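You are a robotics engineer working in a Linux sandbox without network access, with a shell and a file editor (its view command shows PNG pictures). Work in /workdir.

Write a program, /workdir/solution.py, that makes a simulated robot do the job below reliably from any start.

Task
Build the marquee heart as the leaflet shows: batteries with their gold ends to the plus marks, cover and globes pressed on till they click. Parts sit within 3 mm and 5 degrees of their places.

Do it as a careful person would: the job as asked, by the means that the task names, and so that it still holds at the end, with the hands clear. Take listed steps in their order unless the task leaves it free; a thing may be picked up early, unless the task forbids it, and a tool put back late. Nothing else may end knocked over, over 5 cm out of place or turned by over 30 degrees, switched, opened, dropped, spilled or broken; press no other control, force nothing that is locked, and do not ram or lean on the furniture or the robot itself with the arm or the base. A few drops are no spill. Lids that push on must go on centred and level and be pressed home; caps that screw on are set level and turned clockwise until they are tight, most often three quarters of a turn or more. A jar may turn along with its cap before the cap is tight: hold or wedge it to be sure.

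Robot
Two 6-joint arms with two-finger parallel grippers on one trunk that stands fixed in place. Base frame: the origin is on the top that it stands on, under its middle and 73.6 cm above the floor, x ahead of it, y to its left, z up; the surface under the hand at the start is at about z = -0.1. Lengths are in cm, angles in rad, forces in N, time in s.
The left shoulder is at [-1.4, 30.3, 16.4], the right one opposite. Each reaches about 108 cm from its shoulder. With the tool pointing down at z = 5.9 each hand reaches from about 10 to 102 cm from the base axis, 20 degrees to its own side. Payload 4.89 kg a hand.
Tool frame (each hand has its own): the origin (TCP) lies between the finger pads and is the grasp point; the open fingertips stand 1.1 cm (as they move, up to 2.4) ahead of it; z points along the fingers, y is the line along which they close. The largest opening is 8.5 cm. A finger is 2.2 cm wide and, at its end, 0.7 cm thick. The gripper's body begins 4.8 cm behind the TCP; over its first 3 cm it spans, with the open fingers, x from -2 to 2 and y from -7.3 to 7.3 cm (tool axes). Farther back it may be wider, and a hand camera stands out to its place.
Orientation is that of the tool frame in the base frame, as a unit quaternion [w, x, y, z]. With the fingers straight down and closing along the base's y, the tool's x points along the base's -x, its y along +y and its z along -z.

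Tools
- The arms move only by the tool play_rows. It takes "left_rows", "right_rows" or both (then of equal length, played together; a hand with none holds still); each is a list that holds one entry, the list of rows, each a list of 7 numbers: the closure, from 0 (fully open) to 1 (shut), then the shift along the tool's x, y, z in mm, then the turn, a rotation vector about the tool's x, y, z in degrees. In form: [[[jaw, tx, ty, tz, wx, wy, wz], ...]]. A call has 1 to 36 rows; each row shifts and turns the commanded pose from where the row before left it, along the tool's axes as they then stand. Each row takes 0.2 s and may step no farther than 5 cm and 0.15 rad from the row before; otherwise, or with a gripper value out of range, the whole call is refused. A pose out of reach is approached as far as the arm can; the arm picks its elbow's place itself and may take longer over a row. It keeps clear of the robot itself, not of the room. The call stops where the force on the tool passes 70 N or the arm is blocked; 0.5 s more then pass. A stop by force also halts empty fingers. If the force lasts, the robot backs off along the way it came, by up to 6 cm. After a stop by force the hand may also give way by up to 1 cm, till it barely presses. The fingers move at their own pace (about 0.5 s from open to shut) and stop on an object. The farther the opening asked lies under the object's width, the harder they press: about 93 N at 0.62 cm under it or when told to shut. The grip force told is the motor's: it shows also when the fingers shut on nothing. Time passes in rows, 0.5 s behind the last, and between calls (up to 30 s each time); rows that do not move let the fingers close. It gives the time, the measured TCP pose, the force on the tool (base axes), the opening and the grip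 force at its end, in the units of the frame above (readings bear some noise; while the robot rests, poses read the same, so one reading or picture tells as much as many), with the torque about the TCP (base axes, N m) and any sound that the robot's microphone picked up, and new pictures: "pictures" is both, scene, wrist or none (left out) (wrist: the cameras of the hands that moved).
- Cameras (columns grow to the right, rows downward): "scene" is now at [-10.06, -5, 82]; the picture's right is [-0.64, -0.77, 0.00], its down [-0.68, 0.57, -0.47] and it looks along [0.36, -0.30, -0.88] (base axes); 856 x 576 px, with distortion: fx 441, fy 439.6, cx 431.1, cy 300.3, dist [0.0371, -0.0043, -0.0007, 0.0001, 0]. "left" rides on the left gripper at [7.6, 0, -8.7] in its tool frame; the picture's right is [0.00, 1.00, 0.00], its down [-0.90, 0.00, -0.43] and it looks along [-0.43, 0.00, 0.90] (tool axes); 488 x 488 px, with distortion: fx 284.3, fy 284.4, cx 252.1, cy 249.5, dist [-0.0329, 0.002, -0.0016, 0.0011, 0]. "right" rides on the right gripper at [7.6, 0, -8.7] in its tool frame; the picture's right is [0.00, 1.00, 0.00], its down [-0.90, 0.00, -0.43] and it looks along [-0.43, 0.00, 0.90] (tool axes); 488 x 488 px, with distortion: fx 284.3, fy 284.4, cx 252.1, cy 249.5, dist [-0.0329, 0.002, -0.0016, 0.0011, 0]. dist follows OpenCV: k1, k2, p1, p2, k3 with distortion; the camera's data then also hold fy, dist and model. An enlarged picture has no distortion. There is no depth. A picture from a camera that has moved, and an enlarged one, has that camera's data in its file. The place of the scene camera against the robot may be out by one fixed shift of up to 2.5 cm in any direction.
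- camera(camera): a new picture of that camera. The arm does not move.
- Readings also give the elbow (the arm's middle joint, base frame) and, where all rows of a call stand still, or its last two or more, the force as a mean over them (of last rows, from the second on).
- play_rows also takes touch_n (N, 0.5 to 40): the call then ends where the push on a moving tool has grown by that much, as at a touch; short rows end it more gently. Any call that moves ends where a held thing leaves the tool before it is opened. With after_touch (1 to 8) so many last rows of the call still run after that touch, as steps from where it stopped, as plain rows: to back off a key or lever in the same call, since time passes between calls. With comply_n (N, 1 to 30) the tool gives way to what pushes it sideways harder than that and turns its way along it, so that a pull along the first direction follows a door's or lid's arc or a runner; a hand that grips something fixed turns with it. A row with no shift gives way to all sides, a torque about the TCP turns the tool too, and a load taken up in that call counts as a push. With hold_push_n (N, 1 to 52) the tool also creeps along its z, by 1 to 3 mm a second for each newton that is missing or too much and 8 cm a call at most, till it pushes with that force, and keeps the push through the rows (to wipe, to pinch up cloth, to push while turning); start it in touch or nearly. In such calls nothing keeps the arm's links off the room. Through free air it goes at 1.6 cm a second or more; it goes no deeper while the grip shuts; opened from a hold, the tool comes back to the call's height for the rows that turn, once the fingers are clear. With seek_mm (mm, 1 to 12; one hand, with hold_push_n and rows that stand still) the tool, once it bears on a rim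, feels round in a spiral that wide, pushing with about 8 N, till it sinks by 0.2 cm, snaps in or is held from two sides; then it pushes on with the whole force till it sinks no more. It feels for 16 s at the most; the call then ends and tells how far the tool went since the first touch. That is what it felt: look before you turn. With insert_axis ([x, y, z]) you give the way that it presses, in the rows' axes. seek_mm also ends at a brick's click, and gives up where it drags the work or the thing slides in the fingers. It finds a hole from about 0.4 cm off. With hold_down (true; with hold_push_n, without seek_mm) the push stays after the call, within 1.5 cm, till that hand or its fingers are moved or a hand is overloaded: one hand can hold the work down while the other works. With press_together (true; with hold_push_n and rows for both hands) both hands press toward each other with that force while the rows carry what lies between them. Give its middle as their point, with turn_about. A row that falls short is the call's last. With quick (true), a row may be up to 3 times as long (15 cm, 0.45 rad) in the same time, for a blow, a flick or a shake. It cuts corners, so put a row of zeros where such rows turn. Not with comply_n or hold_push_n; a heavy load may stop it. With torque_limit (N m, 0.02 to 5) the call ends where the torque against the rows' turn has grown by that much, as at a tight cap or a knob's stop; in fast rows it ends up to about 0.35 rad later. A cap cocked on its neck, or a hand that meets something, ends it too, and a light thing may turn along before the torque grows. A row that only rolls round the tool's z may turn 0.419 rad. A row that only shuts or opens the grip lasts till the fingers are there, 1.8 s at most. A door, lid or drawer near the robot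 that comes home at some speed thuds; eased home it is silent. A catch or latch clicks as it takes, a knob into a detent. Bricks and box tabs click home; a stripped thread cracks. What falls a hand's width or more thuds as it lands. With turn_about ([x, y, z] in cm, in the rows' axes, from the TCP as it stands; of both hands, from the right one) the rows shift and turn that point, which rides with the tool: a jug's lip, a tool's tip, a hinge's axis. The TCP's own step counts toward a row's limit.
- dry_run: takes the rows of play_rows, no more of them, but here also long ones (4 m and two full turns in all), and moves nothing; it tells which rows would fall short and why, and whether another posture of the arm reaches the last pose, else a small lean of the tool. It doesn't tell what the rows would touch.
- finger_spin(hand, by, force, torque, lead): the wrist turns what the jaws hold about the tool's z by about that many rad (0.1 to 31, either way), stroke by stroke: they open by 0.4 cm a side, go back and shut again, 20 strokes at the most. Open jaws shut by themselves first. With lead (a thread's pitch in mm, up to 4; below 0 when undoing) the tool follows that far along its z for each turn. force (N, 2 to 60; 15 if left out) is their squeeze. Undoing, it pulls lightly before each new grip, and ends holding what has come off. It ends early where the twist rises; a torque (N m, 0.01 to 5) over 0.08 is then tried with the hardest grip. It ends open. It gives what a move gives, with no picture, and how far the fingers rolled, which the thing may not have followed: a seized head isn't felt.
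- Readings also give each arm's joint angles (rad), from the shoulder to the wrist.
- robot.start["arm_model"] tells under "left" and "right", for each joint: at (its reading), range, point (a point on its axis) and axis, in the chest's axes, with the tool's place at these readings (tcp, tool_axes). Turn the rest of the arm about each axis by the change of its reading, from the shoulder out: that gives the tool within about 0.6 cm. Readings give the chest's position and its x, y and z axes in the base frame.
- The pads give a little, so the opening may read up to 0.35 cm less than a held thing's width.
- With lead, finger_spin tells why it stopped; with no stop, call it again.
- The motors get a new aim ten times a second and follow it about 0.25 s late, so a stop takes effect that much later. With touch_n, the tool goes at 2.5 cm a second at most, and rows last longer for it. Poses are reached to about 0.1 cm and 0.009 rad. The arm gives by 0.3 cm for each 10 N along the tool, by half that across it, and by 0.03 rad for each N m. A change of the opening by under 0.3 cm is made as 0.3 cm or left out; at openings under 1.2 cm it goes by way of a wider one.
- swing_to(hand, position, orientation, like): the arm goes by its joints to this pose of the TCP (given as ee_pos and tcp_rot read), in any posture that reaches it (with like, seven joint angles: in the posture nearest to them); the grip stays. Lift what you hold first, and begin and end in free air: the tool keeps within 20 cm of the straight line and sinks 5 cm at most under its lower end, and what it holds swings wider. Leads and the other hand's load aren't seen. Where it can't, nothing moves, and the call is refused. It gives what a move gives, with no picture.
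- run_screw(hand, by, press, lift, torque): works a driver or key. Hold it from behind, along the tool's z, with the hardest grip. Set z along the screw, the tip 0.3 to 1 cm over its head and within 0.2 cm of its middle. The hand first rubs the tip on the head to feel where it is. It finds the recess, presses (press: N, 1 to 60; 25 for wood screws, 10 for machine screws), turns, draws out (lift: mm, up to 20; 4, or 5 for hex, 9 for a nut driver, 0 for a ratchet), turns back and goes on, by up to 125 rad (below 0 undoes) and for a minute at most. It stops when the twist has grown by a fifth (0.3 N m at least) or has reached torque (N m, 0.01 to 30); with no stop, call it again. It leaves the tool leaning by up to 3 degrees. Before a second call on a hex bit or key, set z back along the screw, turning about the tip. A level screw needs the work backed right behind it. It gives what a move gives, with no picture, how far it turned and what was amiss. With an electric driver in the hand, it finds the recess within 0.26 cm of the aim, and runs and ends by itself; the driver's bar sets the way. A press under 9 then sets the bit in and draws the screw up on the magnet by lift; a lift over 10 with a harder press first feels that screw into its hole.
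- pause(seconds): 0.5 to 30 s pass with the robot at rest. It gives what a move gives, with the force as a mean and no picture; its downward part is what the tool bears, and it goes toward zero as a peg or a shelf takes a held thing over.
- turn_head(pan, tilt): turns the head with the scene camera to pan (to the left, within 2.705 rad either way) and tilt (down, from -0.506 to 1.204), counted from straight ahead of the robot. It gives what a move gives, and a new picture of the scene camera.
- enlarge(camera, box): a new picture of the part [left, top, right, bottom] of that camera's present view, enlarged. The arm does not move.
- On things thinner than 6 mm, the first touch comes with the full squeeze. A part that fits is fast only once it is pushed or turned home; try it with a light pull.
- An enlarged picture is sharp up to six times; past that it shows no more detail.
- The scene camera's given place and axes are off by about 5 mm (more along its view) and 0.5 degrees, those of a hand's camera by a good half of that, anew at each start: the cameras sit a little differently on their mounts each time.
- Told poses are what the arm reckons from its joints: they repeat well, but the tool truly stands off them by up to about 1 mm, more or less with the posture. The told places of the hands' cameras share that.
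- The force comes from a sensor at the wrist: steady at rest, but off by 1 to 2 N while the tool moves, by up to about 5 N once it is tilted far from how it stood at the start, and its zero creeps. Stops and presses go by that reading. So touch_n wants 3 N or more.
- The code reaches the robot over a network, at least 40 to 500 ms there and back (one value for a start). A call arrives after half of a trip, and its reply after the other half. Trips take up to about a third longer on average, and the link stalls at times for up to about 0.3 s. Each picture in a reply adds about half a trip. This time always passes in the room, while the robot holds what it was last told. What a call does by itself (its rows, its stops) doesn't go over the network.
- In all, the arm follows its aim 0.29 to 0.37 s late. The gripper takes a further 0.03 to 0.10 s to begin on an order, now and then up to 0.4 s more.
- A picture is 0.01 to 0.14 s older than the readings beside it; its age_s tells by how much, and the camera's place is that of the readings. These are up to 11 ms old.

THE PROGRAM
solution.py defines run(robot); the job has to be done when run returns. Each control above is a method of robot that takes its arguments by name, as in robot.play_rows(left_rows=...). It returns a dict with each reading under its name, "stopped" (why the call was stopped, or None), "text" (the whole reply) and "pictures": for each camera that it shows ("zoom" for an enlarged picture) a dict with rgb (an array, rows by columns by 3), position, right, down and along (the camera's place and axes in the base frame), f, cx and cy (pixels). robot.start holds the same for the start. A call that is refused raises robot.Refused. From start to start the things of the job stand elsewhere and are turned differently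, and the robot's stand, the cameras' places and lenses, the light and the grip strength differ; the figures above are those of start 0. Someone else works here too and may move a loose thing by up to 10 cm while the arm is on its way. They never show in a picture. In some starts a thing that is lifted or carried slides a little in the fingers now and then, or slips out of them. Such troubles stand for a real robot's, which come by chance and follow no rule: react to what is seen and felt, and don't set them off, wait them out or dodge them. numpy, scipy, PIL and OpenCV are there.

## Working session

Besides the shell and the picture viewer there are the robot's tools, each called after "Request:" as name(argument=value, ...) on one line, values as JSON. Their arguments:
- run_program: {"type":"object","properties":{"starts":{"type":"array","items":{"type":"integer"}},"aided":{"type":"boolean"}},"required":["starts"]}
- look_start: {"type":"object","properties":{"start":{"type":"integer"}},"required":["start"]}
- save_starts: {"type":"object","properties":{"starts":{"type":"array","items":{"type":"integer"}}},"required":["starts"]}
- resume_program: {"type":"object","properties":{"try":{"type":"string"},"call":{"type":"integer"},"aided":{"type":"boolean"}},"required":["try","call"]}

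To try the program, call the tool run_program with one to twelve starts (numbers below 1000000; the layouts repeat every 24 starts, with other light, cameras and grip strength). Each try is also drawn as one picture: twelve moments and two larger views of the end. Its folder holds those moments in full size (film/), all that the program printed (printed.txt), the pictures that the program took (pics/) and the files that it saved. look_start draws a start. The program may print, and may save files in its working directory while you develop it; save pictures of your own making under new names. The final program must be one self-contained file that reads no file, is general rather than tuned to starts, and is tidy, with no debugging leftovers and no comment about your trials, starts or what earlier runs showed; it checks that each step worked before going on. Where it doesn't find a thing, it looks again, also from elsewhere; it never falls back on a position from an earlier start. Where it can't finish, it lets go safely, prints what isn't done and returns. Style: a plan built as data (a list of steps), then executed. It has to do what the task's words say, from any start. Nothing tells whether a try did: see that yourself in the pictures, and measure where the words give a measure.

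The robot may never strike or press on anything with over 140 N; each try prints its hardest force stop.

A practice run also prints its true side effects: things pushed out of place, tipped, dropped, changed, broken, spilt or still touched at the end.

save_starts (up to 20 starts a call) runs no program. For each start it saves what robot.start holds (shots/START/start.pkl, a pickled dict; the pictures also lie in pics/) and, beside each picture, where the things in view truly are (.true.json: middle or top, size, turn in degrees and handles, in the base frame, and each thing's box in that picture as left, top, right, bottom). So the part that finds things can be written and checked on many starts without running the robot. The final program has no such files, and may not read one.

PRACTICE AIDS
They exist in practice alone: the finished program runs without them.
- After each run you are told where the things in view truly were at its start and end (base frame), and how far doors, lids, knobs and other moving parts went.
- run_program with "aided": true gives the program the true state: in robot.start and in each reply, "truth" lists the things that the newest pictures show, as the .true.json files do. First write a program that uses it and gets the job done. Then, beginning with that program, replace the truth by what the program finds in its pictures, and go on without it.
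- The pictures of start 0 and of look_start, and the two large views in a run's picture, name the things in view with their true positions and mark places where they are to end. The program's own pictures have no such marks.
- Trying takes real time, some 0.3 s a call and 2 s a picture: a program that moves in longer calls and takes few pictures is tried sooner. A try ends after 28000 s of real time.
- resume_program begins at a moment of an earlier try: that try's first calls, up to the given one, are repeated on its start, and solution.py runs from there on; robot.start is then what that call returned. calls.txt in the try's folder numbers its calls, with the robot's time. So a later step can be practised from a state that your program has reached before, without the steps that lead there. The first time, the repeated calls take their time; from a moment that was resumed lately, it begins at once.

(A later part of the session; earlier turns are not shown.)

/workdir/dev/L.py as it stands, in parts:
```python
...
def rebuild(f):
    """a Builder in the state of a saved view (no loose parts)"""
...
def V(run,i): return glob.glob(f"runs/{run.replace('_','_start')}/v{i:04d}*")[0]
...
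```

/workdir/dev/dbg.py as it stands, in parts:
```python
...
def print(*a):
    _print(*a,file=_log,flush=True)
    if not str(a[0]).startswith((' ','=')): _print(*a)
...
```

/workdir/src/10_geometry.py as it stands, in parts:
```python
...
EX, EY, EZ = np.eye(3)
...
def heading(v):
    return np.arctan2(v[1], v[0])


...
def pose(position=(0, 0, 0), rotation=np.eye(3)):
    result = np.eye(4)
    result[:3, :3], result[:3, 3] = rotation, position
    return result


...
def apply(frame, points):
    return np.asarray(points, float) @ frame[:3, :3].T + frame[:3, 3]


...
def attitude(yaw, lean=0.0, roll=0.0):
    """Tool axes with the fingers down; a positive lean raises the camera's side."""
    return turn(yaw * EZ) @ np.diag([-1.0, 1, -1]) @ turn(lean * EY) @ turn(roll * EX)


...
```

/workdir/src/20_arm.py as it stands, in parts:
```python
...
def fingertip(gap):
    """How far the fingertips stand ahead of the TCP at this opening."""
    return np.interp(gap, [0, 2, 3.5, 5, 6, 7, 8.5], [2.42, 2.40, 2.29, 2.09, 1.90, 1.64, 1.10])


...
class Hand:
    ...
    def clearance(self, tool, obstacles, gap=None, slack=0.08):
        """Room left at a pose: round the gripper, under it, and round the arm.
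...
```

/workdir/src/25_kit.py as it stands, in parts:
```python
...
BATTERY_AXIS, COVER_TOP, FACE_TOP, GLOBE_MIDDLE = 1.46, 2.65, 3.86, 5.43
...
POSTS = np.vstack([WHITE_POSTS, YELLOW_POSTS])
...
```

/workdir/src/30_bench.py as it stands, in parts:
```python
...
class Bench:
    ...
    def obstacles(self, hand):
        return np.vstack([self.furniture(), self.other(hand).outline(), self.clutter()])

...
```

```bash
cd /workdir && cat dev/dbg.py dev/L.py dev/sm.py dev/sf.py dev/sv.py dev/mk.sh dev/ed.py; ls runs | tail -30; ls shots | head -40
```

```text
# ---- development hooks
import pickle as _pk, time as _time, sys as _sys
class _Spy:
    def __init__(s,robot):
        s._r=robot; s.start=robot.start; s.Refused=robot.Refused; s.n=0; s.last=robot.start; s.clock=0
    def __getattr__(s,name):
        f=getattr(s._r,name)
        def g(**k):
            s.n+=1; r=f(**k); s.last=r; s.clock=r.get('clock',s.clock)
            odd=[l[:230] for l in r['text'].split('\n') if not l.startswith(('left_','right_','chest','head','clock','taken','stops so far','hardest press')) and 'joints allow' not in l and 'times; it has' not in l and 'as much as was asked' not in l and 'every row' not in l]
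            if odd: print(f'   [call {s.n} {name}]',odd[:3])
            return r
        return g
G={}
_pic=Hand.picture
def _picture(self,target,span=np.inf):
    v=_pic(self,target,span)
    r=self.robot.last; d=dict(list(r['pictures'].values())[0]); d['rgb']=cv2.imencode('.jpg',np.ascontiguousarray(d['rgb'][...,::-1]),[cv2.IMWRITE_JPEG_QUALITY,95,cv2.IMWRITE_JPEG_SAMPLING_FACTOR,cv2.IMWRITE_JPEG_SAMPLING_FACTOR_444])[1]
    tag=_sys._getframe(1).f_code.co_name.strip('<>_')
    v.id=self.robot.n; G['bench']=self.bench
    _pk.dump(dict(data=d,frame=v.frame,tool=v.tool,gap=v.gap,white=v.white,hand=self.name,target=target,truth=r.get('truth'),kit=self.bench.kit,leaflet=self.bench.leaflet,fitted=[(p.kind.name,p.frame) for p in self.bench.fitted.values()]),open(f'v{self.robot.n:04d}_{tag}.pkl','wb'))
    return v
Hand.picture=_picture
np.set_printoptions(precision=2,suppress=True,linewidth=170)
def _logfit(kind,views,g,f,s,who,guesses):
    kit=G['bench'].kit; ref=views[0].tool if 'grip' in who else kit; ax=0 if kind is BATTERY else 2
    ang=between(f[:3,ax],g[:3,ax]) if kind not in(COVER,FACE) else kind.skew(f,g)
    print(f'  {views[0].id} {who} {kind.name} {s:.2f} at',apply(inverse(ref),f[:3,3]),'moved',(f[:3,3]-g[:3,3])@ref[:3,:3],f'{ang/DEG:.1f}deg tilt {between(f[:3,ax],EZ)/DEG:.0f}')
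    _pk.dump(dict(kind=kind.name,ids=[v.id for v in views],guesses=guesses,frame=f,share=s),open(f'f{views[0].id:04d}_{who}.pkl','wb'))
_fp,_rp=fit_part,refit_part
def fit_part(kind,views,guesses):
    f,s=_fp(kind,views,guesses); _logfit(kind,views,guesses[0],f,s,_sys._getframe(1).f_code.co_name,guesses); return f,s
def refit_part(kind,views,g,*a):
    f,s=_rp(kind,views,g,*a); _logfit(kind,views,g,f,s,_sys._getframe(1).f_code.co_name,[g]); return f,s
_fo=fit_outline
def fit_outline(views,outline,frame,*a,**k):
    f,s=_fo(views,outline,frame,*a,**k); who=_sys._getframe(1).f_code.co_name
    if getattr(outline,'__name__','')=='shell_outline' and (who=='calibrate' or s<.75 or length(f[:3,3]-frame[:3,3])>.04): print(f'  {views[0].id} {who} shell {s:.2f}',f[:3,3],'moved',f[:3,3]-frame[:3,3],turn_vector(frame[:3,:3].T@f[:3,:3])/DEG)
    return f,s
def _wrap(cls,name,before=None,after=None):
    f=getattr(cls,name)
    def g(self,*a,**k):
        if before: before(self,*a,**k)
        r=f(self,*a,**k)
        if after: after(self,r,*a,**k)
        return r
    setattr(cls,name,g)
def _att(t): return f'yaw {wrap(heading(t[:3,1])-np.pi/2)/DEG:.0f} lean {np.arcsin(t[2,0])/DEG:.0f} roll {np.arcsin(t[2,1])/DEG:.0f}'
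_wrap(Builder,'do',lambda s,st:print(f'== {st.name} call {s.robot.n} t {s.robot.clock:.0f} cpu {_time.process_time():.0f}'))
_wrap(Builder,'approach',None,lambda s,g,*a:print(f'  {s.robot.n} grip {s.hand.name} {_att(g.tool)} w {g.width:.2f} open {g.opening:.2f} cost {g.cost:.2f}'))
_wrap(Builder,'set_down',lambda s,*a:print(f'  {s.robot.n} SET DOWN'))
_wrap(Lookout,'survey',None,lambda s,r,*a:print(f'  {s.robot.n} survey',' '.join(f'{p.kind.name[0]}{apply(inverse(s.bench.kit),p.position)[:2].round().astype(int).tolist()}'+('?' if p.doubt>.5 else '') for p in s.bench.loose),'leaflet',apply(inverse(s.bench.kit),s.bench.leaflet[:3,3])))
_wrap(Builder,'insert',lambda s,st,t:(G.update(seat=t),print(f'  {s.robot.n} insert {_att(t)} gap {s.hand.gap}')))
_wrap(Builder,'press',lambda s,home,f0,*a:G.update(home=home,f0=f0,trace=[f'{s.hand.aim[2,3]-home:.2f}']),lambda s,r,*a:print('    press',' '.join(G.pop('trace'))))
_wrap(Builder,'press_home',lambda s,*a:print(f'  {s.robot.n} PRESS HOME'))
def _slid(h,r,*a,**k):
    if 'trace' in G: G['trace'].append(f"{h.measured()[2,3]-G['home']:.2f}/{h.read('force')[2]-G['f0']:.0f}N")
    elif _sys._getframe(2).f_code.co_name=='insert' and k.get('touch_n'): print('    touch',r,h.aim[:3,3]-G['seat'][:3,3])
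_wrap(Hand,'slide',None,_slid)
_log=open('log.txt','w'); _print=print
def print(*a):
    _print(*a,file=_log,flush=True)
    if not str(a[0]).startswith((' ','=')): _print(*a)
_run=run
def run(robot):
    robot=_Spy(robot)
    try: _run(robot)
    finally: print(f'END calls {robot.n} t {robot.clock:.0f} cpu {_time.process_time():.0f}')
_pl=Hand._play
def _play(h,poses,**o):
    a=h.aim
    try: return _pl(h,poses,**o)
    except Setback:
        print(f'  {h.robot.n} STOP from',a[:3,3],_att(a),'to',poses[-1][:3,3],_att(poses[-1]),len(poses),'now',h.aim[:3,3],_att(h.aim),'q',h.q,'want',h.linkage.joints(poses[-1],0),'F',h.read('force'),'gap',h.gap,[l for l in h.reply['text'].split('\n') if not l.startswith(('left_','right_','chest','head','clock','taken'))]); raise
Hand._play=_play
import glob,pickle,sys,os
_src=''.join(open(f).read() for f in sorted(glob.glob('/workdir/src/*.py')))
exec(compile(_src,'sol','exec'))
np.set_printoptions(precision=2,suppress=True,linewidth=190)
def load(f):
    d=pickle.load(open(f,'rb')); dd=dict(d['data']); dd['rgb']=np.ascontiguousarray(cv2.imdecode(dd['rgb'],1)[...,::-1])
    v=View(dd,d['frame']); v.tool=d['tool']; v.gap=d['gap']; v.white=d.get('white'); v.d=d; v.file=f; return v
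def startview(s,c):
    p=pickle.load(open(f'/workdir/shots/{s}/start.pkl','rb'))['pictures'][c]; return View(p,camera_pose(p))
def sheet(ims,out,cols,size=None,labels=None):
    ims=[np.ascontiguousarray(i if i.ndim==3 else np.dstack([i]*3)) for i in ims]
    if size: ims=[cv2.resize(i,(size,int(size*i.shape[0]/i.shape[1])),interpolation=cv2.INTER_AREA) for i in ims]
    h=max(i.shape[0] for i in ims);w=max(i.shape[1] for i in ims)
    W=np.zeros((h*((len(ims)+cols-1)//cols),w*cols,3),np.uint8)
    for k,i in enumerate(ims):
        i=i.copy()
        if labels: cv2.putText(i,str(labels[k]),(2,11),0,.38,(255,255,0),1)
        W[k//cols*h:k//cols*h+i.shape[0],k%cols*w:k%cols*w+i.shape[1]]=i
    cv2.imwrite('/workdir/pics/'+out+'.png',W[...,::-1])
def calrun(d):
    kit,c=pickle.load(open('/workdir/dev/cal.pkl','rb'))[d]; kit=shifted(kit,-.1*EZ)
    def ld(pat):
        o=[load(f) for f in sorted(glob.glob(d+'/*'+pat+'.pkl'))]
        for v in o: v.frame=v.frame@c
        return o
    return kit,ld
RUNS=sorted(glob.glob('runs/009*'))
from types import SimpleNamespace as NS
def rebuild(f):
    """a Builder in the state of a saved view (no loose parts)"""
    v=load(f); n=int(f.split('start')[1].split('/')[0])%24
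    st=pickle.load(open(f'/workdir/shots/{n}/start.pkl','rb'))
    B=Builder(NS(start=st,Refused=KeyError)); b=B.bench; b.kit=v.d['kit']; b.leaflet=v.d['leaflet']; K={k.name:k for k in KINDS}
    b.fitted={i:Part(K[k],fr,True) for i,(k,fr) in enumerate(v.d['fitted'])}; b.plus_marks=[np.array([x,-4.095,.42]) for x in SLOTS]
    def put(h,t): h.aim=t; h.reply=dict(h.reply); h.reply[h.name+'_joint angles']=np.insert(h.linkage.joints(t,-.1),2,0); h.allowed=lambda p:True
    B.hand=getattr(b,v.d['hand']); put(B.hand,v.tool); B.hand.white=v.white
    o=b.other(B.hand); o.travel_to_any=lambda ps:put(o,next(ps)); o.aim=pose(); B.park(o,b.kit[1,3]); del o.travel_to_any
    return B,v
def V(run,i): return glob.glob(f"runs/{run.replace('_','_start')}/v{i:04d}*")[0]
def FIT(run,i): return pickle.load(open(glob.glob(f"runs/{run.replace('_','_start')}/f{i:04d}*")[0],'rb'))
from itertools import islice
# summary of logs: sm.py 013 [verbose]
import sys,glob,re,numpy as np
for d in sorted(glob.glob('runs/'+sys.argv[1].replace('_','_start')+('*' if '_' not in sys.argv[1] else '')),key=lambda d:int(d.split('start')[1])):
    out=[];step='';n=0;sd=0;ph=[];snaps=0;F=0;worst=0;end='NO END'
    for l in open(d+'/log.txt'):
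        l=l.rstrip()
        if l.startswith('=='): w=l.split(' call')[0].split(); step=''.join(x[0] for x in w[1:] if x!='the'); continue
        m=re.match(r'\s+(\d+) (\w+) ([a-z ]+) ([\d.]+) at \[(.*)\] moved \[(.*)\] ([\d.]+)deg',l)
        if m:
            mv=np.linalg.norm(np.array(m[6].split(),float)); sh=float(m[4]); a=float(m[7]); who=m[2]
            if who=='inspect': worst=max(worst,mv)
            if sh<.55 or (who in('check_grip','pick') and (mv>.15 or a>(12 if 'globe' in m[3] else 2))) or (who=='inspect' and mv>.13): out.append(f'{step}:{who[:7]}#{m[1]}({sh:.2f},{mv:.2f},{a:.0f}d)')
        elif ' insert ' in l: n=0; ins=l.split()[0]
        elif l.startswith('    touch'):
            n+=1
            if n==2: out.append('')
            if n>=2: out[-1]=f'{step}:touch*{n}#{ins}'
        elif 'SET DOWN' in l: sd+=1
        elif 'PRESS HOME' in l: ph.append(step)
        elif l.startswith('    press'): F=max([F]+[int(x) for x in re.findall(r'/(\d+)N',l)])
        elif 'heard: snap' in l: snaps+=1
        elif l.startswith('END'): end=l[4:]
        elif '[call' in l: out.append(f'\n     {step}:'+l.strip()[:170]) if 'dry_run' not in l else (out.append('dry') if out[-1:]!=['dry'] else 0)
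        elif ' shell ' in l and l.startswith(' '):
            if float(l.split()[3])<.65: out.append(f'{step}:shell#{l.split()[0]}({l.split()[3]})')
        elif not l.startswith(' '): out.append('\n     !'+l[:150])
    print(d.split('start')[1],f'(L{int(d.split("start")[1])%24})',end,f'last {step} snaps {snaps} setdown {sd} home {",".join(ph)} F {F} worst {worst:.2f} |',' '.join(out)[:int(sys.argv[2]) if len(sys.argv)>2 else 900])
# show fits: sf.py run size cols id id ...   (id: a fit or a view)
from L import *
d=sys.argv[1] if '/' in sys.argv[1] else glob.glob('runs/'+sys.argv[1].replace('_','_start'))[0]
K={k.name:k for k in KINDS}; ims=[];lab=[]
for i in sys.argv[4:]:
    fs=glob.glob(f'{d}/f{int(i):04d}*.pkl')
    if not fs: v=load(glob.glob(f'{d}/v{int(i):04d}*')[0]); ims.append(v.rgb); lab.append(v.file.split('/')[-1][1:-4]); continue
    F=pickle.load(open(fs[0],'rb'))
    for j in F['ids']:
        v=load(glob.glob(f'{d}/v{j:04d}*')[0]); im=v.rgb.copy(); f=F['frame']
        for p in v.project(apply(f,middles(K[F['kind']].outline(apply(inverse(f),v.eye))))): cv2.circle(im,tuple(int(x*16) for x in p),24,(255,0,255),-1,cv2.LINE_AA,4)
        ims.append(im); lab.append(v.file.split('/')[-1][1:-4]+f" {F['share']:.2f}")
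sheet(ims,'a',int(sys.argv[3]),int(sys.argv[2]),lab)
# views with the furniture drawn in: sv.py run size cols ids
from L import *
ims=[]
for i in sys.argv[4:]:
    B,v=rebuild(V(sys.argv[1],int(i))); im=v.rgb.copy(); o=B.bench.furniture(); o=o[(o[:,2]<B.bench.kit[2,3]+.8)&(o[:,3]<1)]
    for p in o:
        if v.contains(v.project(p[:3])): cv2.circle(im,tuple(int(x*16) for x in v.project(p[:3])),int(16*p[3]*v.scale(p[:3])),(255,0,255),1,cv2.LINE_AA,4)
    ims.append(im)
sheet(ims,'a',int(sys.argv[3]),int(sys.argv[2]),sys.argv[4:])
#!/bin/sh
cd /workdir
python3 - "$@" <<'P'
import glob,sys
s='\n\n\n'.join(open(f).read().strip('\n') for f in sorted(glob.glob('src/*.py')))+'\n'
for a in sys.argv[1:]: s+=open(f'dev/{a}.py').read()
compile(s,'solution.py','exec'); open('solution.py','w').write(s)
P
import glob
def sub(old,new,count=1):
    hits=[p for p in sorted(glob.glob('/workdir/src/*.py')) if old in open(p).read()]
    assert len(hits)==1,(len(hits),old[:80])
    s=open(hits[0]).read(); assert count!=1 or s.count(old)==1,('many',old[:80])
    open(hits[0],'w').write(s.replace(old,new))
def cut(start,end,new):
    hits=[p for p in sorted(glob.glob('/workdir/src/*.py')) if start in open(p).read()]
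    assert len(hits)==1,(len(hits),start)
    s=open(hits[0]).read(); assert s.count(start)==1,start; i=s.index(start); j=s.index(end,i+len(start)) if end else len(s)
    open(hits[0],'w').write(s[:i]+new+s[j:])
009_start1
009_start10
009_start13
009_start16
009_start18
009_start2
009_start3
009_start4
009_start5
009_start7
009_start8
010_start0
011_start0
012_start0
013_start0
013_start3
014_start25
014_start30
014_start34
014_start42
015_start26
015_start28
015_start29
015_start31
015_start32
015_start33
015_start39
015_start40
015_start46
015_start58
0
1
10
11
12
13
14
15
16
17
18
19
2
20
21
22
23
3
4
5
6
7
8
9
```

```bash
cd /workdir && grep -nE "^==|press|PRESS|heard|touch|inspect" runs/015_start31/log.txt | cut -c1-260 | head -120
```

```text
4:== battery 1 call 38 t 56 cpu 11
11:    touch True [0.   0.   0.56]
12:   [call 60 play_rows] ['heard: snap']
13:    press 0.56 0.56/3N 0.31/3N 0.22/8N 0.20/14N 0.20/21N 0.10/29N 0.11/1N
15:  70 inspect battery 0.79 at [-1.12  0.04  1.42] moved [ 0.03 -0.01 -0.04] 0.3deg tilt 90
16:== battery 2 call 75 t 102 cpu 13
23:    touch True [0.   0.   0.43]
24:   [call 101 play_rows] ['heard: snap']
25:    press 0.43 0.40/2N 0.39/11N 0.37/18N 0.33/24N 0.14/28N 0.18/0N
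27:  108 inspect battery 0.71 at [1.19 0.03 1.71] moved [ 0.04 -0.02  0.25] 0.3deg tilt 90
28:  116 inspect battery 0.71 at [1.18 0.04 1.72] moved [ 0.03 -0.01  0.26] 0.3deg tilt 90
29:  124 inspect battery 0.71 at [1.18 0.03 1.7 ] moved [ 0.03 -0.02  0.24] 0.3deg tilt 90
30:== the cover call 129 t 152 cpu 15
37:    touch True [0.   0.   0.16]
38:   [call 154 play_rows] ['heard: snap']
39:    press 0.16 0.14/6N 0.03/10N 0.04/4N
40:  161 inspect cover 0.94 at [ 0.01 -0.    2.68] moved [ 0.01 -0.    0.03] 0.3deg tilt 0
41:== the face call 165 t 201 cpu 17
48:    touch True [0. 0. 0.]
49:    press 0.00 -0.00/6N -0.00/14N -0.00/1N
50:  193 inspect face 0.77 at [-0.09 -0.05  3.83] moved [-0.09 -0.05 -0.03] 0.3deg tilt 0
51:== white globe 1 call 197 t 236 cpu 19
58:    touch True [0.   0.   0.24]
59:    press 0.24 0.21/7N 0.19/14N 0.18/21N 0.17/28N 0.22/4N
61:  226 inspect white globe 0.96 at [-3.95 -4.05  5.57] moved [ 0.02 -0.04  0.14] 0.1deg tilt 0
62:  231 PRESS HOME
63:  235 inspect white globe 0.93 at [-3.93 -4.04  5.54] moved [ 0.04 -0.03  0.11] 0.1deg tilt 0
64:  240 PRESS HOME
65:  244 inspect white globe 0.94 at [-3.96 -4.04  5.51] moved [ 0.01 -0.03  0.08] 0.4deg tilt 0
66:== white globe 2 call 249 t 294 cpu 21
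73:    touch True [0.   0.   0.24]
74:    press 0.24 0.23/7N 0.17/15N 0.16/23N 0.14/29N 0.19/5N
75:  278 inspect white globe 0.56 at [-3.97  4.06  5.47] moved [-0.    0.05  0.04] 1.0deg tilt 1
76:  283 PRESS HOME
77:  288 inspect white globe 0.53 at [-4.04  4.05  5.38] moved [-0.07  0.04 -0.05] 1.3deg tilt 1
78:  293 PRESS HOME
79:  298 inspect white globe 0.94 at [-3.94  4.04  5.52] moved [0.03 0.03 0.09] 0.6deg tilt 1
80:== white globe 3 call 302 t 348 cpu 24
87:    touch True [0.   0.   0.18]
88:    press 0.18 0.17/8N 0.15/15N 0.11/22N 0.05/29N 0.10/6N
90:  332 inspect white globe 0.90 at [ 4.82 -0.02  5.59] moved [-0.03 -0.02  0.16] 0.1deg tilt 0
91:  336 PRESS HOME
92:   [call 346 play_rows] ['heard: snap']
93:    press 0.19 0.18/6N 0.16/11N 0.15/16N 0.13/21N 0.07/25N 0.03/32N 0.04/3N
94:  352 inspect white globe 0.91 at [4.82 0.01 5.44] moved [-0.03  0.01  0.01] 0.4deg tilt 0
95:== white globe 4 call 356 t 412 cpu 26
104:    touch True [0.  0.  0.2]
105:    press 0.20 0.18/6N 0.17/11N 0.16/17N 0.15/23N 0.11/31N 0.17/4N
106:  396 inspect white globe 0.91 at [ 5.18 -9.33  5.5 ] moved [-0.01  0.02  0.07] 0.4deg tilt 0
107:  400 PRESS HOME
108:   [call 412 play_rows] ['heard: snap']
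109:    press 0.19 0.18/5N 0.16/11N 0.15/16N 0.14/21N 0.11/29N 0.08/34N 0.06/37N -0.01/42N 0.06/3N
110:  417 inspect white globe 0.93 at [ 5.2  -9.37  5.41] moved [ 0.01 -0.02 -0.02] 0.4deg tilt 0
111:== white globe 5 call 421 t 500 cpu 30
118:    touch True [0.   0.   0.24]
119:    press 0.24 0.22/7N 0.21/15N 0.19/23N 0.17/30N 0.19/5N
120:  451 inspect white globe 0.96 at [5.16 9.34 5.61] moved [-0.03 -0.01  0.18] 0.2deg tilt 0
121:  456 PRESS HOME
122:    press 0.19 0.18/6N 0.16/12N 0.14/17N 0.13/22N 0.10/30N 0.08/34N 0.06/38N 0.05/43N 0.04/48N 0.04/54N 0.03/61N 0.19/6N
123:  476 inspect white globe 0.97 at [5.12 9.36 5.59] moved [-0.07  0.01  0.16] 0.3deg tilt 0
124:  480 PRESS HOME
125:   [call 496 play_rows] ['heard: snap']
126:    press 0.20 0.18/5N 0.16/10N 0.15/16N 0.16/21N 0.15/27N 0.11/34N 0.09/36N 0.06/42N 0.05/48N 0.05/54N 0.04/62N 0.05/3N
127:  500 inspect white globe 0.94 at [5.15 9.36 5.46] moved [-0.04  0.01  0.03] 0.2deg tilt 0
128:== yellow globe 1 call 504 t 600 cpu 34
145:    touch True [0.   0.   0.18]
146:    press 0.18 0.17/9N 0.15/16N 0.14/23N 0.13/31N 0.19/5N
148:  573 inspect yellow globe 0.97 at [-7.97 -0.02  5.56] moved [ 0.03 -0.02  0.13] 0.4deg tilt 1
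149:  578 PRESS HOME
150:  583 inspect yellow globe 0.96 at [-7.96 -0.01  5.51] moved [ 0.04 -0.01  0.08] 0.5deg tilt 1
151:  588 PRESS HOME
152:  593 inspect yellow globe 0.97 at [-7.97 -0.01  5.51] moved [ 0.03 -0.01  0.08] 0.5deg tilt 1
153:== yellow globe 2 call 598 t 726 cpu 43
165:    touch True [0.  0.  0.2]
166:    press 0.20 0.17/8N 0.15/14N 0.14/21N 0.15/28N 0.20/4N
167:  647 inspect yellow globe 1.00 at [ 0.08 -8.    5.51] moved [0.03 0.04 0.08] 0.3deg tilt 0
168:  651 PRESS HOME
169:   [call 661 play_rows] ['heard: snap']
170:    press 0.18 0.17/5N 0.16/10N 0.13/17N 0.12/22N 0.10/27N 0.00/31N 0.05/3N
171:  666 inspect yellow globe 0.96 at [ 0.06 -8.03  5.38] moved [ 0.01  0.01 -0.05] 0.1deg tilt 0
172:== yellow globe 3 call 670 t 817 cpu 48
179:    touch True [0.   0.   0.22]
180:   [call 693 play_rows] ['heard: snap']
181:    press 0.22 0.20/7N 0.17/14N 0.15/23N 0.04/28N 0.07/5N
183:  699 inspect yellow globe 0.99 at [0.01 8.04 5.5 ] moved [-0.04  0.    0.07] 0.3deg tilt 0
184:== yellow globe 4 call 703 t 861 cpu 50
208:    touch True [0.   0.   0.22]
209:    press 0.22 0.18/8N 0.15/13N 0.12/21N 0.06/27N 0.10/1N
210:  789 inspect yellow globe 0.97 at [ 7.73 -4.75  5.58] moved [-0.02 -0.01  0.15] 0.2deg tilt 0
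211:  793 PRESS HOME
212:   [call 805 play_rows] ['heard: snap']
213:    press 0.19 0.19/5N 0.18/11N 0.17/16N 0.16/22N 0.12/29N 0.09/34N 0.06/36N 0.01/42N 0.07/3N
214:  810 inspect yellow globe 0.97 at [ 7.71 -4.72  5.43] moved [-0.04  0.02 -0.  ] 0.4deg tilt 0
215:== yellow globe 5 call 814 t 1004 cpu 62
```

```bash
cd /workdir && ls runs/015_start31 | grep -v pkl; cat runs/015_start31/printed.txt | tail -20 | cut -c1-200; ls runs/015_start31/pics | head -5;  ls runs/015_start31/film | head -20
```

```text
calls.txt
film
film.png
log.txt
pics
printed.txt
solution.py
  File "solution.py", line 1297, in find
    self.survey([here, *sorted(SURVEY + WIDER_SURVEY, key=lambda spot: length(spot - here))], kind)
    ~~~~~~~~~~~^^^^^^^^^^^^^^^^^^^^^^^^^^^^^^^^^^^^^^^^^^^^^^^^^^^^^^^^^^^^^^^^^^^^^^^^^^^^^^^^^^^^
  File "solution.py", line 1787, in g
    r=f(self,*a,**k)
  File "solution.py", line 1288, in survey
    bench.note(bench.sightings(self.hand.picture(target), missing))
               ~~~~~~~~~~~~~~~^^^^^^^^^^^^^^^^^^^^^^^^^^^^^^^^^^^^
  File "solution.py", line 1122, in sightings
    if not view.shows(frame[:3, 3], 6) or not has_its_colours(kind, view, frame):
                                              ~~~~~~~~~~~~~~~^^^^^^^^^^^^^^^^^^^
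  File "solution.py", line 997, in has_its_colours
    return all(is_coloured(view, apply(frame, points), colour) for points, colour in kind.patches)
  File "solution.py", line 997, in <genexpr>
    return all(is_coloured(view, apply(frame, points), colour) for points, colour in kind.patches)
               ~~~~~~~~~~~^^^^^^^^^^^^^^^^^^^^^^^^^^^^^^^^^^^^
  File "solution.py", line 777, in is_coloured
    tone = view.tone(points) - view.white
           ~~~~~~~~~~~~~~~~~~^~~~~~~~~~~~
TypeError: unsupported operand type(s) for -: 'float' and 'NoneType'
000_left.json
000_left.png
000_right.json
000_right.png
000_scene.json
00_0s.png
01_60s.png
02_144s.png
03_232s.png
04_367s.png
05_568s.png
06_869s.png
07_1071s.png
08_1324s.png
09_1645s.png
10_2254s.png
11_2618s.png
```

```bash
cd /workdir && sed -n '454,476p;480,499p' runs/015_start31/calls.txt | cut -c1-200; grep -hE "^==|press|PRESS|heard" runs/015_start33/log.txt | cut -c1-200 | sed -n 8,60p
```

```text
454 550.3 s play_rows
455 550.3 s enlarge
456 550.5 s enlarge
457 551.9 s play_rows
458 553.8 s play_rows
459 555.3 s play_rows
460 557.9 s play_rows
461 558.8 s play_rows
462 559.7 s play_rows
463 560.6 s play_rows
464 561.5 s play_rows
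465 562.4 s play_rows
466 563.3 s play_rows
467 564.2 s play_rows
468 565.1 s play_rows
469 566.0 s play_rows
470 566.9 s play_rows
471 567.7 s play_rows
472 568.6 s play_rows
473 569.7 s play_rows
474 571.2 s play_rows
475 572.9 s play_rows
476 573.0 s enlarge
480 575.1 s enlarge
481 576.8 s play_rows
482 578.5 s play_rows
483 580.0 s play_rows
484 582.8 s play_rows
485 583.7 s play_rows
486 584.6 s play_rows
487 585.5 s play_rows
488 586.4 s play_rows
489 587.2 s play_rows
490 588.1 s play_rows
491 589.1 s play_rows
492 590.0 s play_rows
493 590.8 s play_rows
494 591.7 s play_rows
495 592.6 s play_rows
496 593.5 s play_rows
497 594.6 s play_rows
498 596.1 s play_rows
499 597.9 s play_rows
    press 0.19 0.03/2N 0.01/9N 0.03/3N
== the cover call 184 t 266 cpu 45
   [call 208 play_rows] ['heard: snap']
    press 0.16 0.14/7N 0.12/13N 0.11/20N 0.02/26N 0.03/2N
== the face call 220 t 306 cpu 46
    press -0.02 -0.03/7N -0.02/2N
== white globe 1 call 251 t 343 cpu 49
   [call 276 play_rows] ['heard: snap']
    press 0.13 0.12/8N 0.11/14N 0.09/22N 0.02/28N 0.05/1N
== white globe 2 call 287 t 388 cpu 51
    press 0.20 0.17/9N 0.16/16N 0.13/24N 0.10/30N 0.17/7N
  342 PRESS HOME
    press 0.12 0.11/5N 0.09/11N 0.06/16N 0.04/21N -0.01/26N -0.02/33N -0.03/38N -0.03/44N -0.04/50N -0.04/58N 0.12/5N
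  367 PRESS HOME
   [call 377 play_rows] ['heard: snap']
    press 0.12 0.11/5N 0.09/11N 0.08/17N 0.09/22N 0.02/26N -0.05/33N -0.01/3N
== white globe 3 call 388 t 521 cpu 56
    press 0.22 0.21/6N 0.20/13N 0.16/23N 0.15/30N 0.20/5N
  424 PRESS HOME
   [call 439 play_rows] ['heard: snap']
    press 0.15 0.14/6N 0.12/12N 0.11/17N 0.10/22N 0.07/28N 0.04/33N 0.01/38N 0.01/44N 0.01/50N 0.00/58N 0.03/2N
== white globe 4 call 450 t 604 cpu 60
    press 0.18 0.17/6N 0.16/12N 0.14/18N 0.13/24N 0.13/30N 0.18/4N
  489 PRESS HOME
   [call 504 play_rows] ['heard: snap']
    press 0.15 0.13/6N 0.12/11N 0.10/17N 0.09/22N 0.08/27N 0.03/33N 0.01/35N 0.01/44N 0.00/48N 0.00/52N -0.06/62N 0.03/4N
== white globe 5 call 513 t 687 cpu 66
   [call 536 play_rows] ['heard: snap']
    press 0.20 0.17/7N 0.15/15N 0.13/22N 0.04/26N 0.07/4N
== yellow globe 1 call 547 t 738 cpu 68
   [call 591 play_rows] ['heard: snap']
    press 0.16 0.14/8N 0.09/15N 0.00/21N 0.01/5N
== yellow globe 2 call 603 t 809 cpu 75
    press 0.20 0.17/6N 0.15/13N 0.15/20N 0.14/26N 0.21/2N
  658 PRESS HOME
   [call 669 play_rows] ['heard: snap']
    press 0.14 0.14/5N 0.13/10N 0.12/16N 0.11/22N 0.07/27N 0.04/32N -0.01/37N 0.03/2N
== yellow globe 3 call 678 t 908 cpu 81
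    press 0.18 0.18/8N 0.17/15N 0.15/23N 0.13/31N 0.21/5N
  711 PRESS HOME
   [call 726 play_rows] ['heard: snap']
    press 0.12 0.09/5N 0.08/11N 0.06/17N 0.07/22N 0.06/28N 0.01/33N -0.01/39N -0.03/45N -0.04/50N -0.04/56N 0.01/2N
== yellow globe 4 call 735 t 984 cpu 85
    press 0.20 0.18/8N 0.17/15N 0.16/22N 0.15/29N 0.19/6N
  776 PRESS HOME
   [call 789 play_rows] ['heard: snap']
    press 0.13 0.12/4N 0.10/9N 0.09/16N 0.08/20N 0.10/28N 0.04/32N 0.01/35N 0.01/42N -0.02/47N 0.02/1N
== yellow globe 5 call 798 t 1080 cpu 88
    press 0.18 0.17/6N 0.15/11N 0.14/16N 0.13/22N 0.10/30N 0.17/1N
  832 PRESS HOME
   [call 843 play_rows] ['heard: snap']
    press 0.12 0.12/6N 0.11/11N 0.10/16N 0.09/22N 0.07/27N 0.01/32N -0.03/36N 0.01/1N
```

```bash
cd /workdir && cat > dev/t.py <<'E'
from L import *
B,v=rebuild(V('015_31',230)); h=B.hand; b=B.bench
print(b.kit[:3,3],h.linkage.shoulder,h.name)
h.opening=0; h.reply[h.name+'_finger_gap']=0
for p in POSTS:
    pos=apply(b.kit,(*p,GLOBE_MIDDLE+.15)); top=1.05+fingertip(0)
    print(p,[np.round(h.clearance(pose(pos+(top+3.5)*EZ,attitude(heading(b.kit[:3,0])+k*np.pi/2)),b.obstacles(h)),1).tolist() for k in range(4)])
E
python3 dev/t.py
```

```text
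[ 30.57 -50.01   0.42] [  6.01 -41.99  16.41] right
[-3.97 -4.01] [[5.1, 6.3, 0.2], [5.1, 6.3, 0.2], [5.1, 6.3, 0.2], [5.1, 6.3, 0.2]]
[-3.97  4.01] [[5.1, 6.3, -5.3], [5.1, 6.3, -5.3], [5.1, 6.3, -5.3], [5.1, 6.3, -5.3]]
[4.85 0.  ] [[4.8, 6.3, 6.9], [5.0, 6.3, 6.9], [4.8, 6.3, 6.9], [5.0, 6.3, 6.9]]
[ 5.19 -9.35] [[5.3, 6.3, 9.0], [5.3, 6.3, 11.1], [5.3, 6.3, 11.4], [5.3, 6.3, 11.1]]
[5.19 9.35] [[5.3, 6.3, 7.5], [5.3, 6.3, 7.5], [5.3, 6.3, 7.5], [5.3, 6.3, 7.5]]
[-8.  0.] [[5.3, 6.3, -7.5], [5.3, 6.3, -7.5], [5.3, 6.3, -7.5], [5.3, 6.3, -7.5]]
[ 0.05 -8.04] [[5.3, 6.3, 8.3], [5.3, 6.3, 8.3], [5.3, 6.3, 8.3], [5.3, 6.3, 8.3]]
[0.05 8.04] [[5.3, 6.3, 2.9], [5.3, 6.3, 2.9], [5.3, 6.3, 2.9], [5.3, 6.3, 2.9]]
[ 7.75 -4.74] [[5.3, 6.3, 8.9], [5.3, 6.3, 10.8], [5.3, 6.3, 11.2], [5.3, 6.3, 10.8]]
[7.75 4.74] [[5.3, 6.3, 9.0], [5.3, 6.3, 9.0], [5.3, 6.3, 9.0], [5.3, 6.3, 9.0]]
```

```bash
cd /workdir && for s in 40 32 26; do echo "--- $s"; grep -hE "^==|press|PRESS|heard| insert " runs/015_start$s/log.txt | cut -c1-170 | sed -n 14,48p; done; ls dev
```

```text
--- 40
  192 insert yaw -88 lean -0 roll 0 gap 3.0
    press -0.04 -0.08/3N -0.08/10N -0.09/2N
== white globe 1 call 206 t 290 cpu 21
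  226 insert yaw 46 lean -46 roll 1 gap 2.05
    press 0.48 0.39/1N 0.13/0N 0.10/6N 0.08/11N 0.09/16N 0.08/22N 0.05/28N 0.12/1N
  246 PRESS HOME
   [call 258 play_rows] ['heard: snap']
    press 0.08 0.05/5N 0.04/10N 0.03/14N 0.02/20N 0.02/25N 0.00/31N -0.03/36N -0.08/38N -0.04/1N
== white globe 2 call 267 t 364 cpu 24
  287 insert yaw 124 lean -40 roll 0 gap 2.05
    press 0.14 0.13/6N 0.12/12N 0.11/19N 0.09/25N 0.01/30N 0.06/4N
  304 PRESS HOME
    press 0.11 0.10/5N 0.08/11N 0.07/16N 0.03/21N 0.01/26N -0.01/31N -0.04/36N -0.04/41N -0.05/47N -0.05/52N -0.06/60N 0.08/6N
  328 PRESS HOME
    press 0.10 0.09/6N 0.08/11N 0.07/16N 0.03/22N 0.01/26N -0.02/30N -0.05/35N -0.05/41N -0.06/46N -0.06/55N -0.07/60N 0.07/6N
== white globe 3 call 352 t 462 cpu 26
  398 insert yaw -3 lean -40 roll -0 gap 2.05
    press 0.11 0.10/5N 0.09/9N 0.08/14N 0.06/20N 0.03/24N -0.05/26N -0.02/3N
  418 PRESS HOME
    press 0.08 0.07/4N 0.06/8N 0.05/13N 0.06/18N 0.05/24N 0.04/29N -0.01/32N -0.04/36N -0.04/40N -0.04/46N -0.05/51N -0.05/56N -0.05/60N 0.06/4N
  446 PRESS HOME
    press 0.07 0.06/5N 0.05/9N 0.04/14N 0.03/19N 0.02/22N 0.03/29N 0.01/33N -0.06/37N -0.06/40N -0.07/46N -0.07/51N -0.07/56N -0.08/60N 0.07/5N
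== white globe 4 call 474 t 610 cpu 32
  513 insert yaw -68 lean -40 roll -1 gap 2.05
    press 0.11 0.10/6N 0.09/12N 0.08/18N 0.07/23N 0.05/30N 0.10/3N
  530 PRESS HOME
   [call 547 play_rows] ['heard: snap']
    press 0.08 0.06/4N 0.05/9N 0.04/14N 0.02/19N 0.01/24N -0.02/29N -0.05/32N -0.06/36N -0.06/42N -0.07/50N -0.07/55N -0.08/59N -0.04/1N
== white globe 5 call 555 t 709 cpu 38
--- 32
    press 0.18 0.15/6N 0.13/12N 0.12/18N 0.10/24N 0.01/29N 0.01/7N
== the face call 305 t 507 cpu 66
  323 insert yaw -91 lean 0 roll -0 gap 3.0
    press -0.02 -0.02/3N -0.01/14N -0.01/4N
== white globe 1 call 337 t 552 cpu 67
  366 insert yaw -128 lean -39 roll -0 gap 2.04
   [call 371 play_rows] ['heard: snap']
    press 0.09 0.10/7N 0.09/14N 0.10/4N
== white globe 2 call 383 t 616 cpu 72
  421 insert yaw 124 lean -40 roll 0 gap 2.04
   [call 426 play_rows] ['heard: snap']
    press 0.04 0.03/4N 0.02/16N 0.04/1N
== white globe 3 call 438 t 701 cpu 77
  490 insert yaw 81 lean -40 roll -0 gap 2.04
   [call 492 play_rows] ['heard: snap']
    press 0.09 0.06/4N 0.05/11N 0.06/1N
== white globe 4 call 506 t 810 cpu 84
  614 insert yaw -79 lean -47 roll 0 gap 2.04
   [call 622 play_rows] ['heard: snap']
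    press 0.05 0.04/7N 0.04/13N 0.04/1N
== white globe 5 call 635 t 1058 cpu 147
--- 26
  154 insert yaw -174 lean -0 roll -0 gap 6.52
    press 0.16 0.14/6N 0.14/12N 0.13/18N 0.12/26N 0.14/4N
  173 PRESS HOME
   [call 185 play_rows] ['heard: snap']
    press 0.22 0.21/5N 0.19/11N 0.18/17N 0.14/22N 0.13/28N 0.12/34N 0.01/39N 0.06/4N
== the face call 197 t 281 cpu 14
  286 insert yaw -85 lean 0 roll 0 gap 3.0
    press -0.04 -0.03/6N -0.03/8N -0.03/2N
== white globe 1 call 300 t 474 cpu 56
  336 insert yaw 47 lean -1 roll -0 gap 2.04
   [call 341 play_rows] ['heard: snap']
    press 0.15 0.13/5N 0.11/11N 0.02/15N 0.02/3N
== white globe 2 call 351 t 555 cpu 61
  369 insert yaw 132 lean -40 roll 0 gap 2.04
   [call 374 play_rows] ['heard: snap']
    press 0.16 0.14/7N 0.11/14N 0.00/18N 0.02/4N
== white globe 3 call 386 t 603 cpu 64
  407 insert yaw -175 lean -39 roll -0 gap 2.04
   [call 414 play_rows] ['heard: snap']
    press 0.22 0.18/6N 0.17/12N 0.14/18N 0.13/24N 0.01/28N 0.04/2N
== white globe 4 call 425 t 668 cpu 67
  442 insert yaw -63 lean -39 roll -0 gap 2.04
   [call 447 play_rows] ['heard: snap']
    press 0.16 0.14/5N 0.12/10N 0.02/13N 0.03/3N
== white globe 5 call 457 t 713 cpu 69
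  475 insert yaw 98 lean -26 roll -1 gap 2.04
   [call 479 play_rows] ['heard: snap']
    press 0.12 0.11/6N 0.01/10N 0.02/4N
== yellow globe 1 call 489 t 756 cpu 72
  549 insert yaw -169 lean -41 roll 0 gap 2.08
   [call 554 play_rows] ['heard: snap']
    press 0.14 0.11/8N 0.09/15N 0.01/20N 0.03/1N
== yellow globe 2 call 564 t 879 cpu 82
  580 insert yaw -125 lean -38 roll 0 gap 2.08
   [call 586 play_rows] ['heard: snap']
L.py
ba.py
base.py
cal.pkl
cal27.npy
dbg.py
dims.py
e1.py
e2.py
e3.py
e4.py
e5.py
e6.py
ed.py
k.py
m1.py
m2.py
m3.py
m4.py
m5.py
m6.py
m7.py
m8.py
mk.sh
mont.py
refit.py
s1.py
sf.py
sm.py
sv.py
t.py
t2.py
t3.py
u.py
```

```bash
cd /workdir && sed -n '303,312p' runs/015_start40/calls.txt; cat > dev/x_base.py <<'E'
import numpy as np, cv2
from scipy.spatial.transform import Rotation
np.set_printoptions(precision=2,suppress=True,linewidth=170)
class X:
    def __init__(s,robot,jaw=1.0):
        s.r=robot; s.rep=robot.start; s.p0=np.array(s.rep['right_ee_pos']); s.R=Rotation.from_quat(np.roll(s.rep['right_tcp_rot'],-1)).as_matrix(); s.jaw=jaw; s.snap=False; s.n=0
        s.show('start')
    def show(s,tag):
        r=s.rep; R=Rotation.from_quat(np.roll(r['right_tcp_rot'],-1)).as_matrix()
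        h=[l for l in r['text'].split('\n') if l.startswith('heard')]; s.snap|=bool(h)
        print(tag,np.array(r['right_ee_pos'])-s.p0,'F',np.array(r['right_force']),'M',np.array(r['right_moment']),'rot',np.degrees(Rotation.from_matrix(R@s.R.T).as_rotvec()),'gap',r['right_finger_gap'],h or '',r['stopped'] or '')
    def go(s,*ds,**k):
        s.rep=s.r.play_rows(right_rows=[[[s.jaw,*(10*s.R.T@np.array(d,float)).tolist(),0,0,0] for d in ds]],**k); s.show(str(ds[0])+(str(k) if k else ''))
    def pic(s,box=(190,230,320,360)):
        s.n+=1; cv2.imwrite(f'x{s.n}.png',s.r.enlarge(camera='right',box=list(box))['pictures']['zoom']['rgb'][...,::-1])
    @property
    def F(s): return s.rep['right_force'][2]
E
cat dev/x_base.py > solution.py; cat >> solution.py <<'E'
def run(robot):
    x=X(robot); x.go((0,0,.5)); x.pic(); x.go((0,0,-.5))
    while x.F<42 and not x.snap: x.go((0,0,-.25))
    x.pic()
    for a in (.1,.2,.35):
        for d in ((a,0,0),(-a,a,0),(-a,-a,0),(a,-a,0),(0,a,0)):
            if not x.snap: x.go(d)
    x.pic()
    x.go((0,0,2))
    x.pic()
E
```

```text
303 408.5 s enlarge
304 408.7 s enlarge
305 410.4 s play_rows
306 412.8 s play_rows
307 414.4 s play_rows
308 417.3 s play_rows
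309 418.2 s play_rows
310 419.2 s play_rows
311 420.2 s play_rows
312 421.2 s play_rows
```

Request:
resume_program(try="015_start40", call=308)

```text
start 40: the program did not end by itself; ended at 10594 s after 8981 calls; force stops 0; side effects: mq bulb2 is still touched; pressed on project table with the arm or base; picture: runs/016_start40/film.png
truly, at the start (base frame, cm): heart face middle [36.8, 33.1, 2.7], turned -88.0 degrees; battery middle [23.4, -17.1, 1.4], turned 139.0 degrees; battery middle [51.5, -0.2, 1.4], turned -108.0 degrees; battery cover middle [27.8, -30.0, 1.2], turned 164.0 degrees; bulb globe middle [52.0, -32.7, 1.7], turned 73.0 degrees; bulb globe middle [51.8, -7.1, 1.7], turned 2.0 degrees; bulb globe middle [43.7, -14.0, 1.7], turned -6.0 degrees; bulb globe middle [36.2, -20.9, 1.7], turned 20.0 degrees; bulb globe middle [35.2, -14.5, 1.7], turned 22.0 degrees; bulb globe middle [47.5, -33.4, 2.0], turned -88.0 degrees; bulb globe middle [53.7, -42.0, 0.8], turned 34.0 degrees; bulb globe middle [35.3, -34.4, 1.7], turned -73.0 degrees; bulb globe middle [52.0, -28.0, 1.7], turned 98.0 degrees; bulb globe middle [51.4, -15.2, 1.7], turned -69.0 degrees; marquee heart leaflet middle [64.5, 4.5, 13.1], turned -87.0 degrees; heart shell middle [37.6, 4.6, 3.1], turned -88.0 degrees
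truly, at the end (base frame, cm): heart face middle [37.9, 4.4, 5.5], turned -88.0 degrees; battery middle [37.3, 4.4, 2.2], turned -88.0 degrees; bulb globe middle [52.0, -32.9, 1.8], turned 73.0 degrees; bulb globe middle [51.9, -7.3, 1.8], turned 2.0 degrees; bulb globe middle [34.3, 8.2, 6.1], turned -73.0 degrees; bulb globe middle [36.0, -29.7, 1.7], turned -140.0 degrees; bulb globe middle [34.6, 0.3, 5.9], turned -121.0 degrees; bulb globe middle [47.6, -33.5, 2.0], turned -88.0 degrees; bulb globe middle [53.7, -42.0, 0.8], turned 34.0 degrees; bulb globe middle [35.3, -34.5, 1.8], turned -73.0 degrees; bulb globe middle [52.1, -28.2, 1.8], turned 98.0 degrees; bulb globe middle [51.5, -15.4, 1.8], turned -69.0 degrees; heart shell middle [37.7, 4.4, 3.1], turned -88.0 degrees; project board middle [37.4, 4.5, 0.9], turned -88.0 degrees; marquee heart leaflet middle [64.5, 4.5, 13.1], turned -87.0 degrees
[-0.08  0.01  0.01] rot [-1.49 -1.38 -0.46] gap 0.0  
(0, 0, -0.25) [  2.27   0.29 -57.56] F [0.5 0.7 1.9] M [-0.05 -0.03  0.02] rot [-1.49 -1.38 -0.46] gap 0.0  
(0, 0, -0.25) [  2.26   0.27 -57.86] F [0.5 0.5 2.1] M [-0.01 -0.02  0.01] rot [-1.49 -1.38 -0.46] gap 0.0  
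(0, 0, -0.25) [  2.29   0.24 -57.96] F [0.7 0.5 2.2] M [-0.01 -0.02  0.02] rot [-1.6  -1.49 -0.46] gap 0.0  
(0, 0, -0.25) [  2.26   0.28 -56.84] F [0.6 0.9 1.6] M [-0.04 -0.01 -0.01] rot [-1.49 -1.38 -0.46] gap 0.0  stopped in row 1 (right hand): the arm was blocked (forearm on something outside); the commanded pose is now the measured one
(0, 0, -0.25) [  2.26   0.26 -57.1 ] F [0.4 1.  2. ] M [-0.06 -0.04  0.01] rot [-1.6  -1.49 -0.46] gap 0.0  
(0, 0, -0.25) [  2.25   0.28 -57.3 ] F [0.7 0.8 2.1] M [-0.01  0.01  0.  ] rot [-1.49 -1.38 -0.46] gap 0.0  
(0, 0, -0.25) [  2.27   0.28 -57.6 ] F [0.5 0.6 2.2] M [-0.02 -0.02 -0.01] rot [-1.49 -1.38 -0.46] gap 0.0  
(0, 0, -0.25) [  2.26   0.29 -57.83] F [0.8 0.8 2.3] M [-0.03  0.01 -0.01] rot [-1.49 -1.38 -0.46] gap 0.0  
(0, 0, -0.25) [  2.29   0.24 -57.96] F [0.5 0.9 2.2] M [-0.04 -0.03  0.  ] rot [-1.6  -1.49 -0.46] gap 0.0  
(0, 0, -0.25) [  2.27   0.28 -56.83] F [0.4 0.9 1.5] M [-0.07 -0.05 -0.02] rot [-1.49 -1.38 -0.46] gap 0.0  stopped in row 1 (right hand): the arm was blocked (forearm on something outside); the commanded pose is now the measured one
(0, 0, -0.25) [  2.27   0.26 -57.08] F [0.5 1.  1.8] M [-0.05 -0.01  0.01] rot [-1.6  -1.49 -0.46] gap 0.0  
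(0, 0, -0.25) [  2.28   0.26 -57.31] F [0.4 0.7 2. ] M [-0.02 -0.02  0.  ] rot [-1.49 -1.38 -0.46] gap 0.0  
(0, 0, -0.25) [  2.26   0.26 -57.61] F [0.3 0.6 2.2] M [-0.01 -0.06 -0.01] rot [-1.49 -1.38 -0.46] gap 0.0  
(0, 0, -0.25) [  2.29   0.25 -57.82] F [0.5 1.  2.1] M [-0.06 -0.02  0.01] rot [-1.49 -1.38 -0.46] gap 0.0  
(0, 0, -0.25) [  2.29   0.25 -57.94] F [0.7 1.2 2.2] M [-0.09  0.02  0.02] rot [-1.6  -1.49 -0.46] gap 0.0  
(0, 0, -0.25) [  2.27   0.28 -56.83] F [0.5 1.  1. ] M [-0.09 -0.01 -0.01] rot [-1.49 -1.38 -0.46] gap 0.0  stopped in row 1 (right hand): the arm was blocked (forearm on something outside); the commanded pose is now the measured one
(0, 0, -0.25) [  2.26   0.28 -57.11] F [0.5 0.9 1.8] M [-0.07  0.    0.02] rot [-1.6  -1.49 -0.46] gap 0.0  
(0, 0, -0.25) [  2.27   0.28 -57.31] F [0.5 0.8 1.7] M [-0.04 -0.03  0.03] rot [-1.49 -1.38 -0.46] gap 0.0  
(0, 0, -0.25) [  2.27   0.26 -57.54] F [0.7 0.9 2.3] M [-0.06  0.01  0.03] rot [-1.49 -1.38 -0.46] gap 0.0
```

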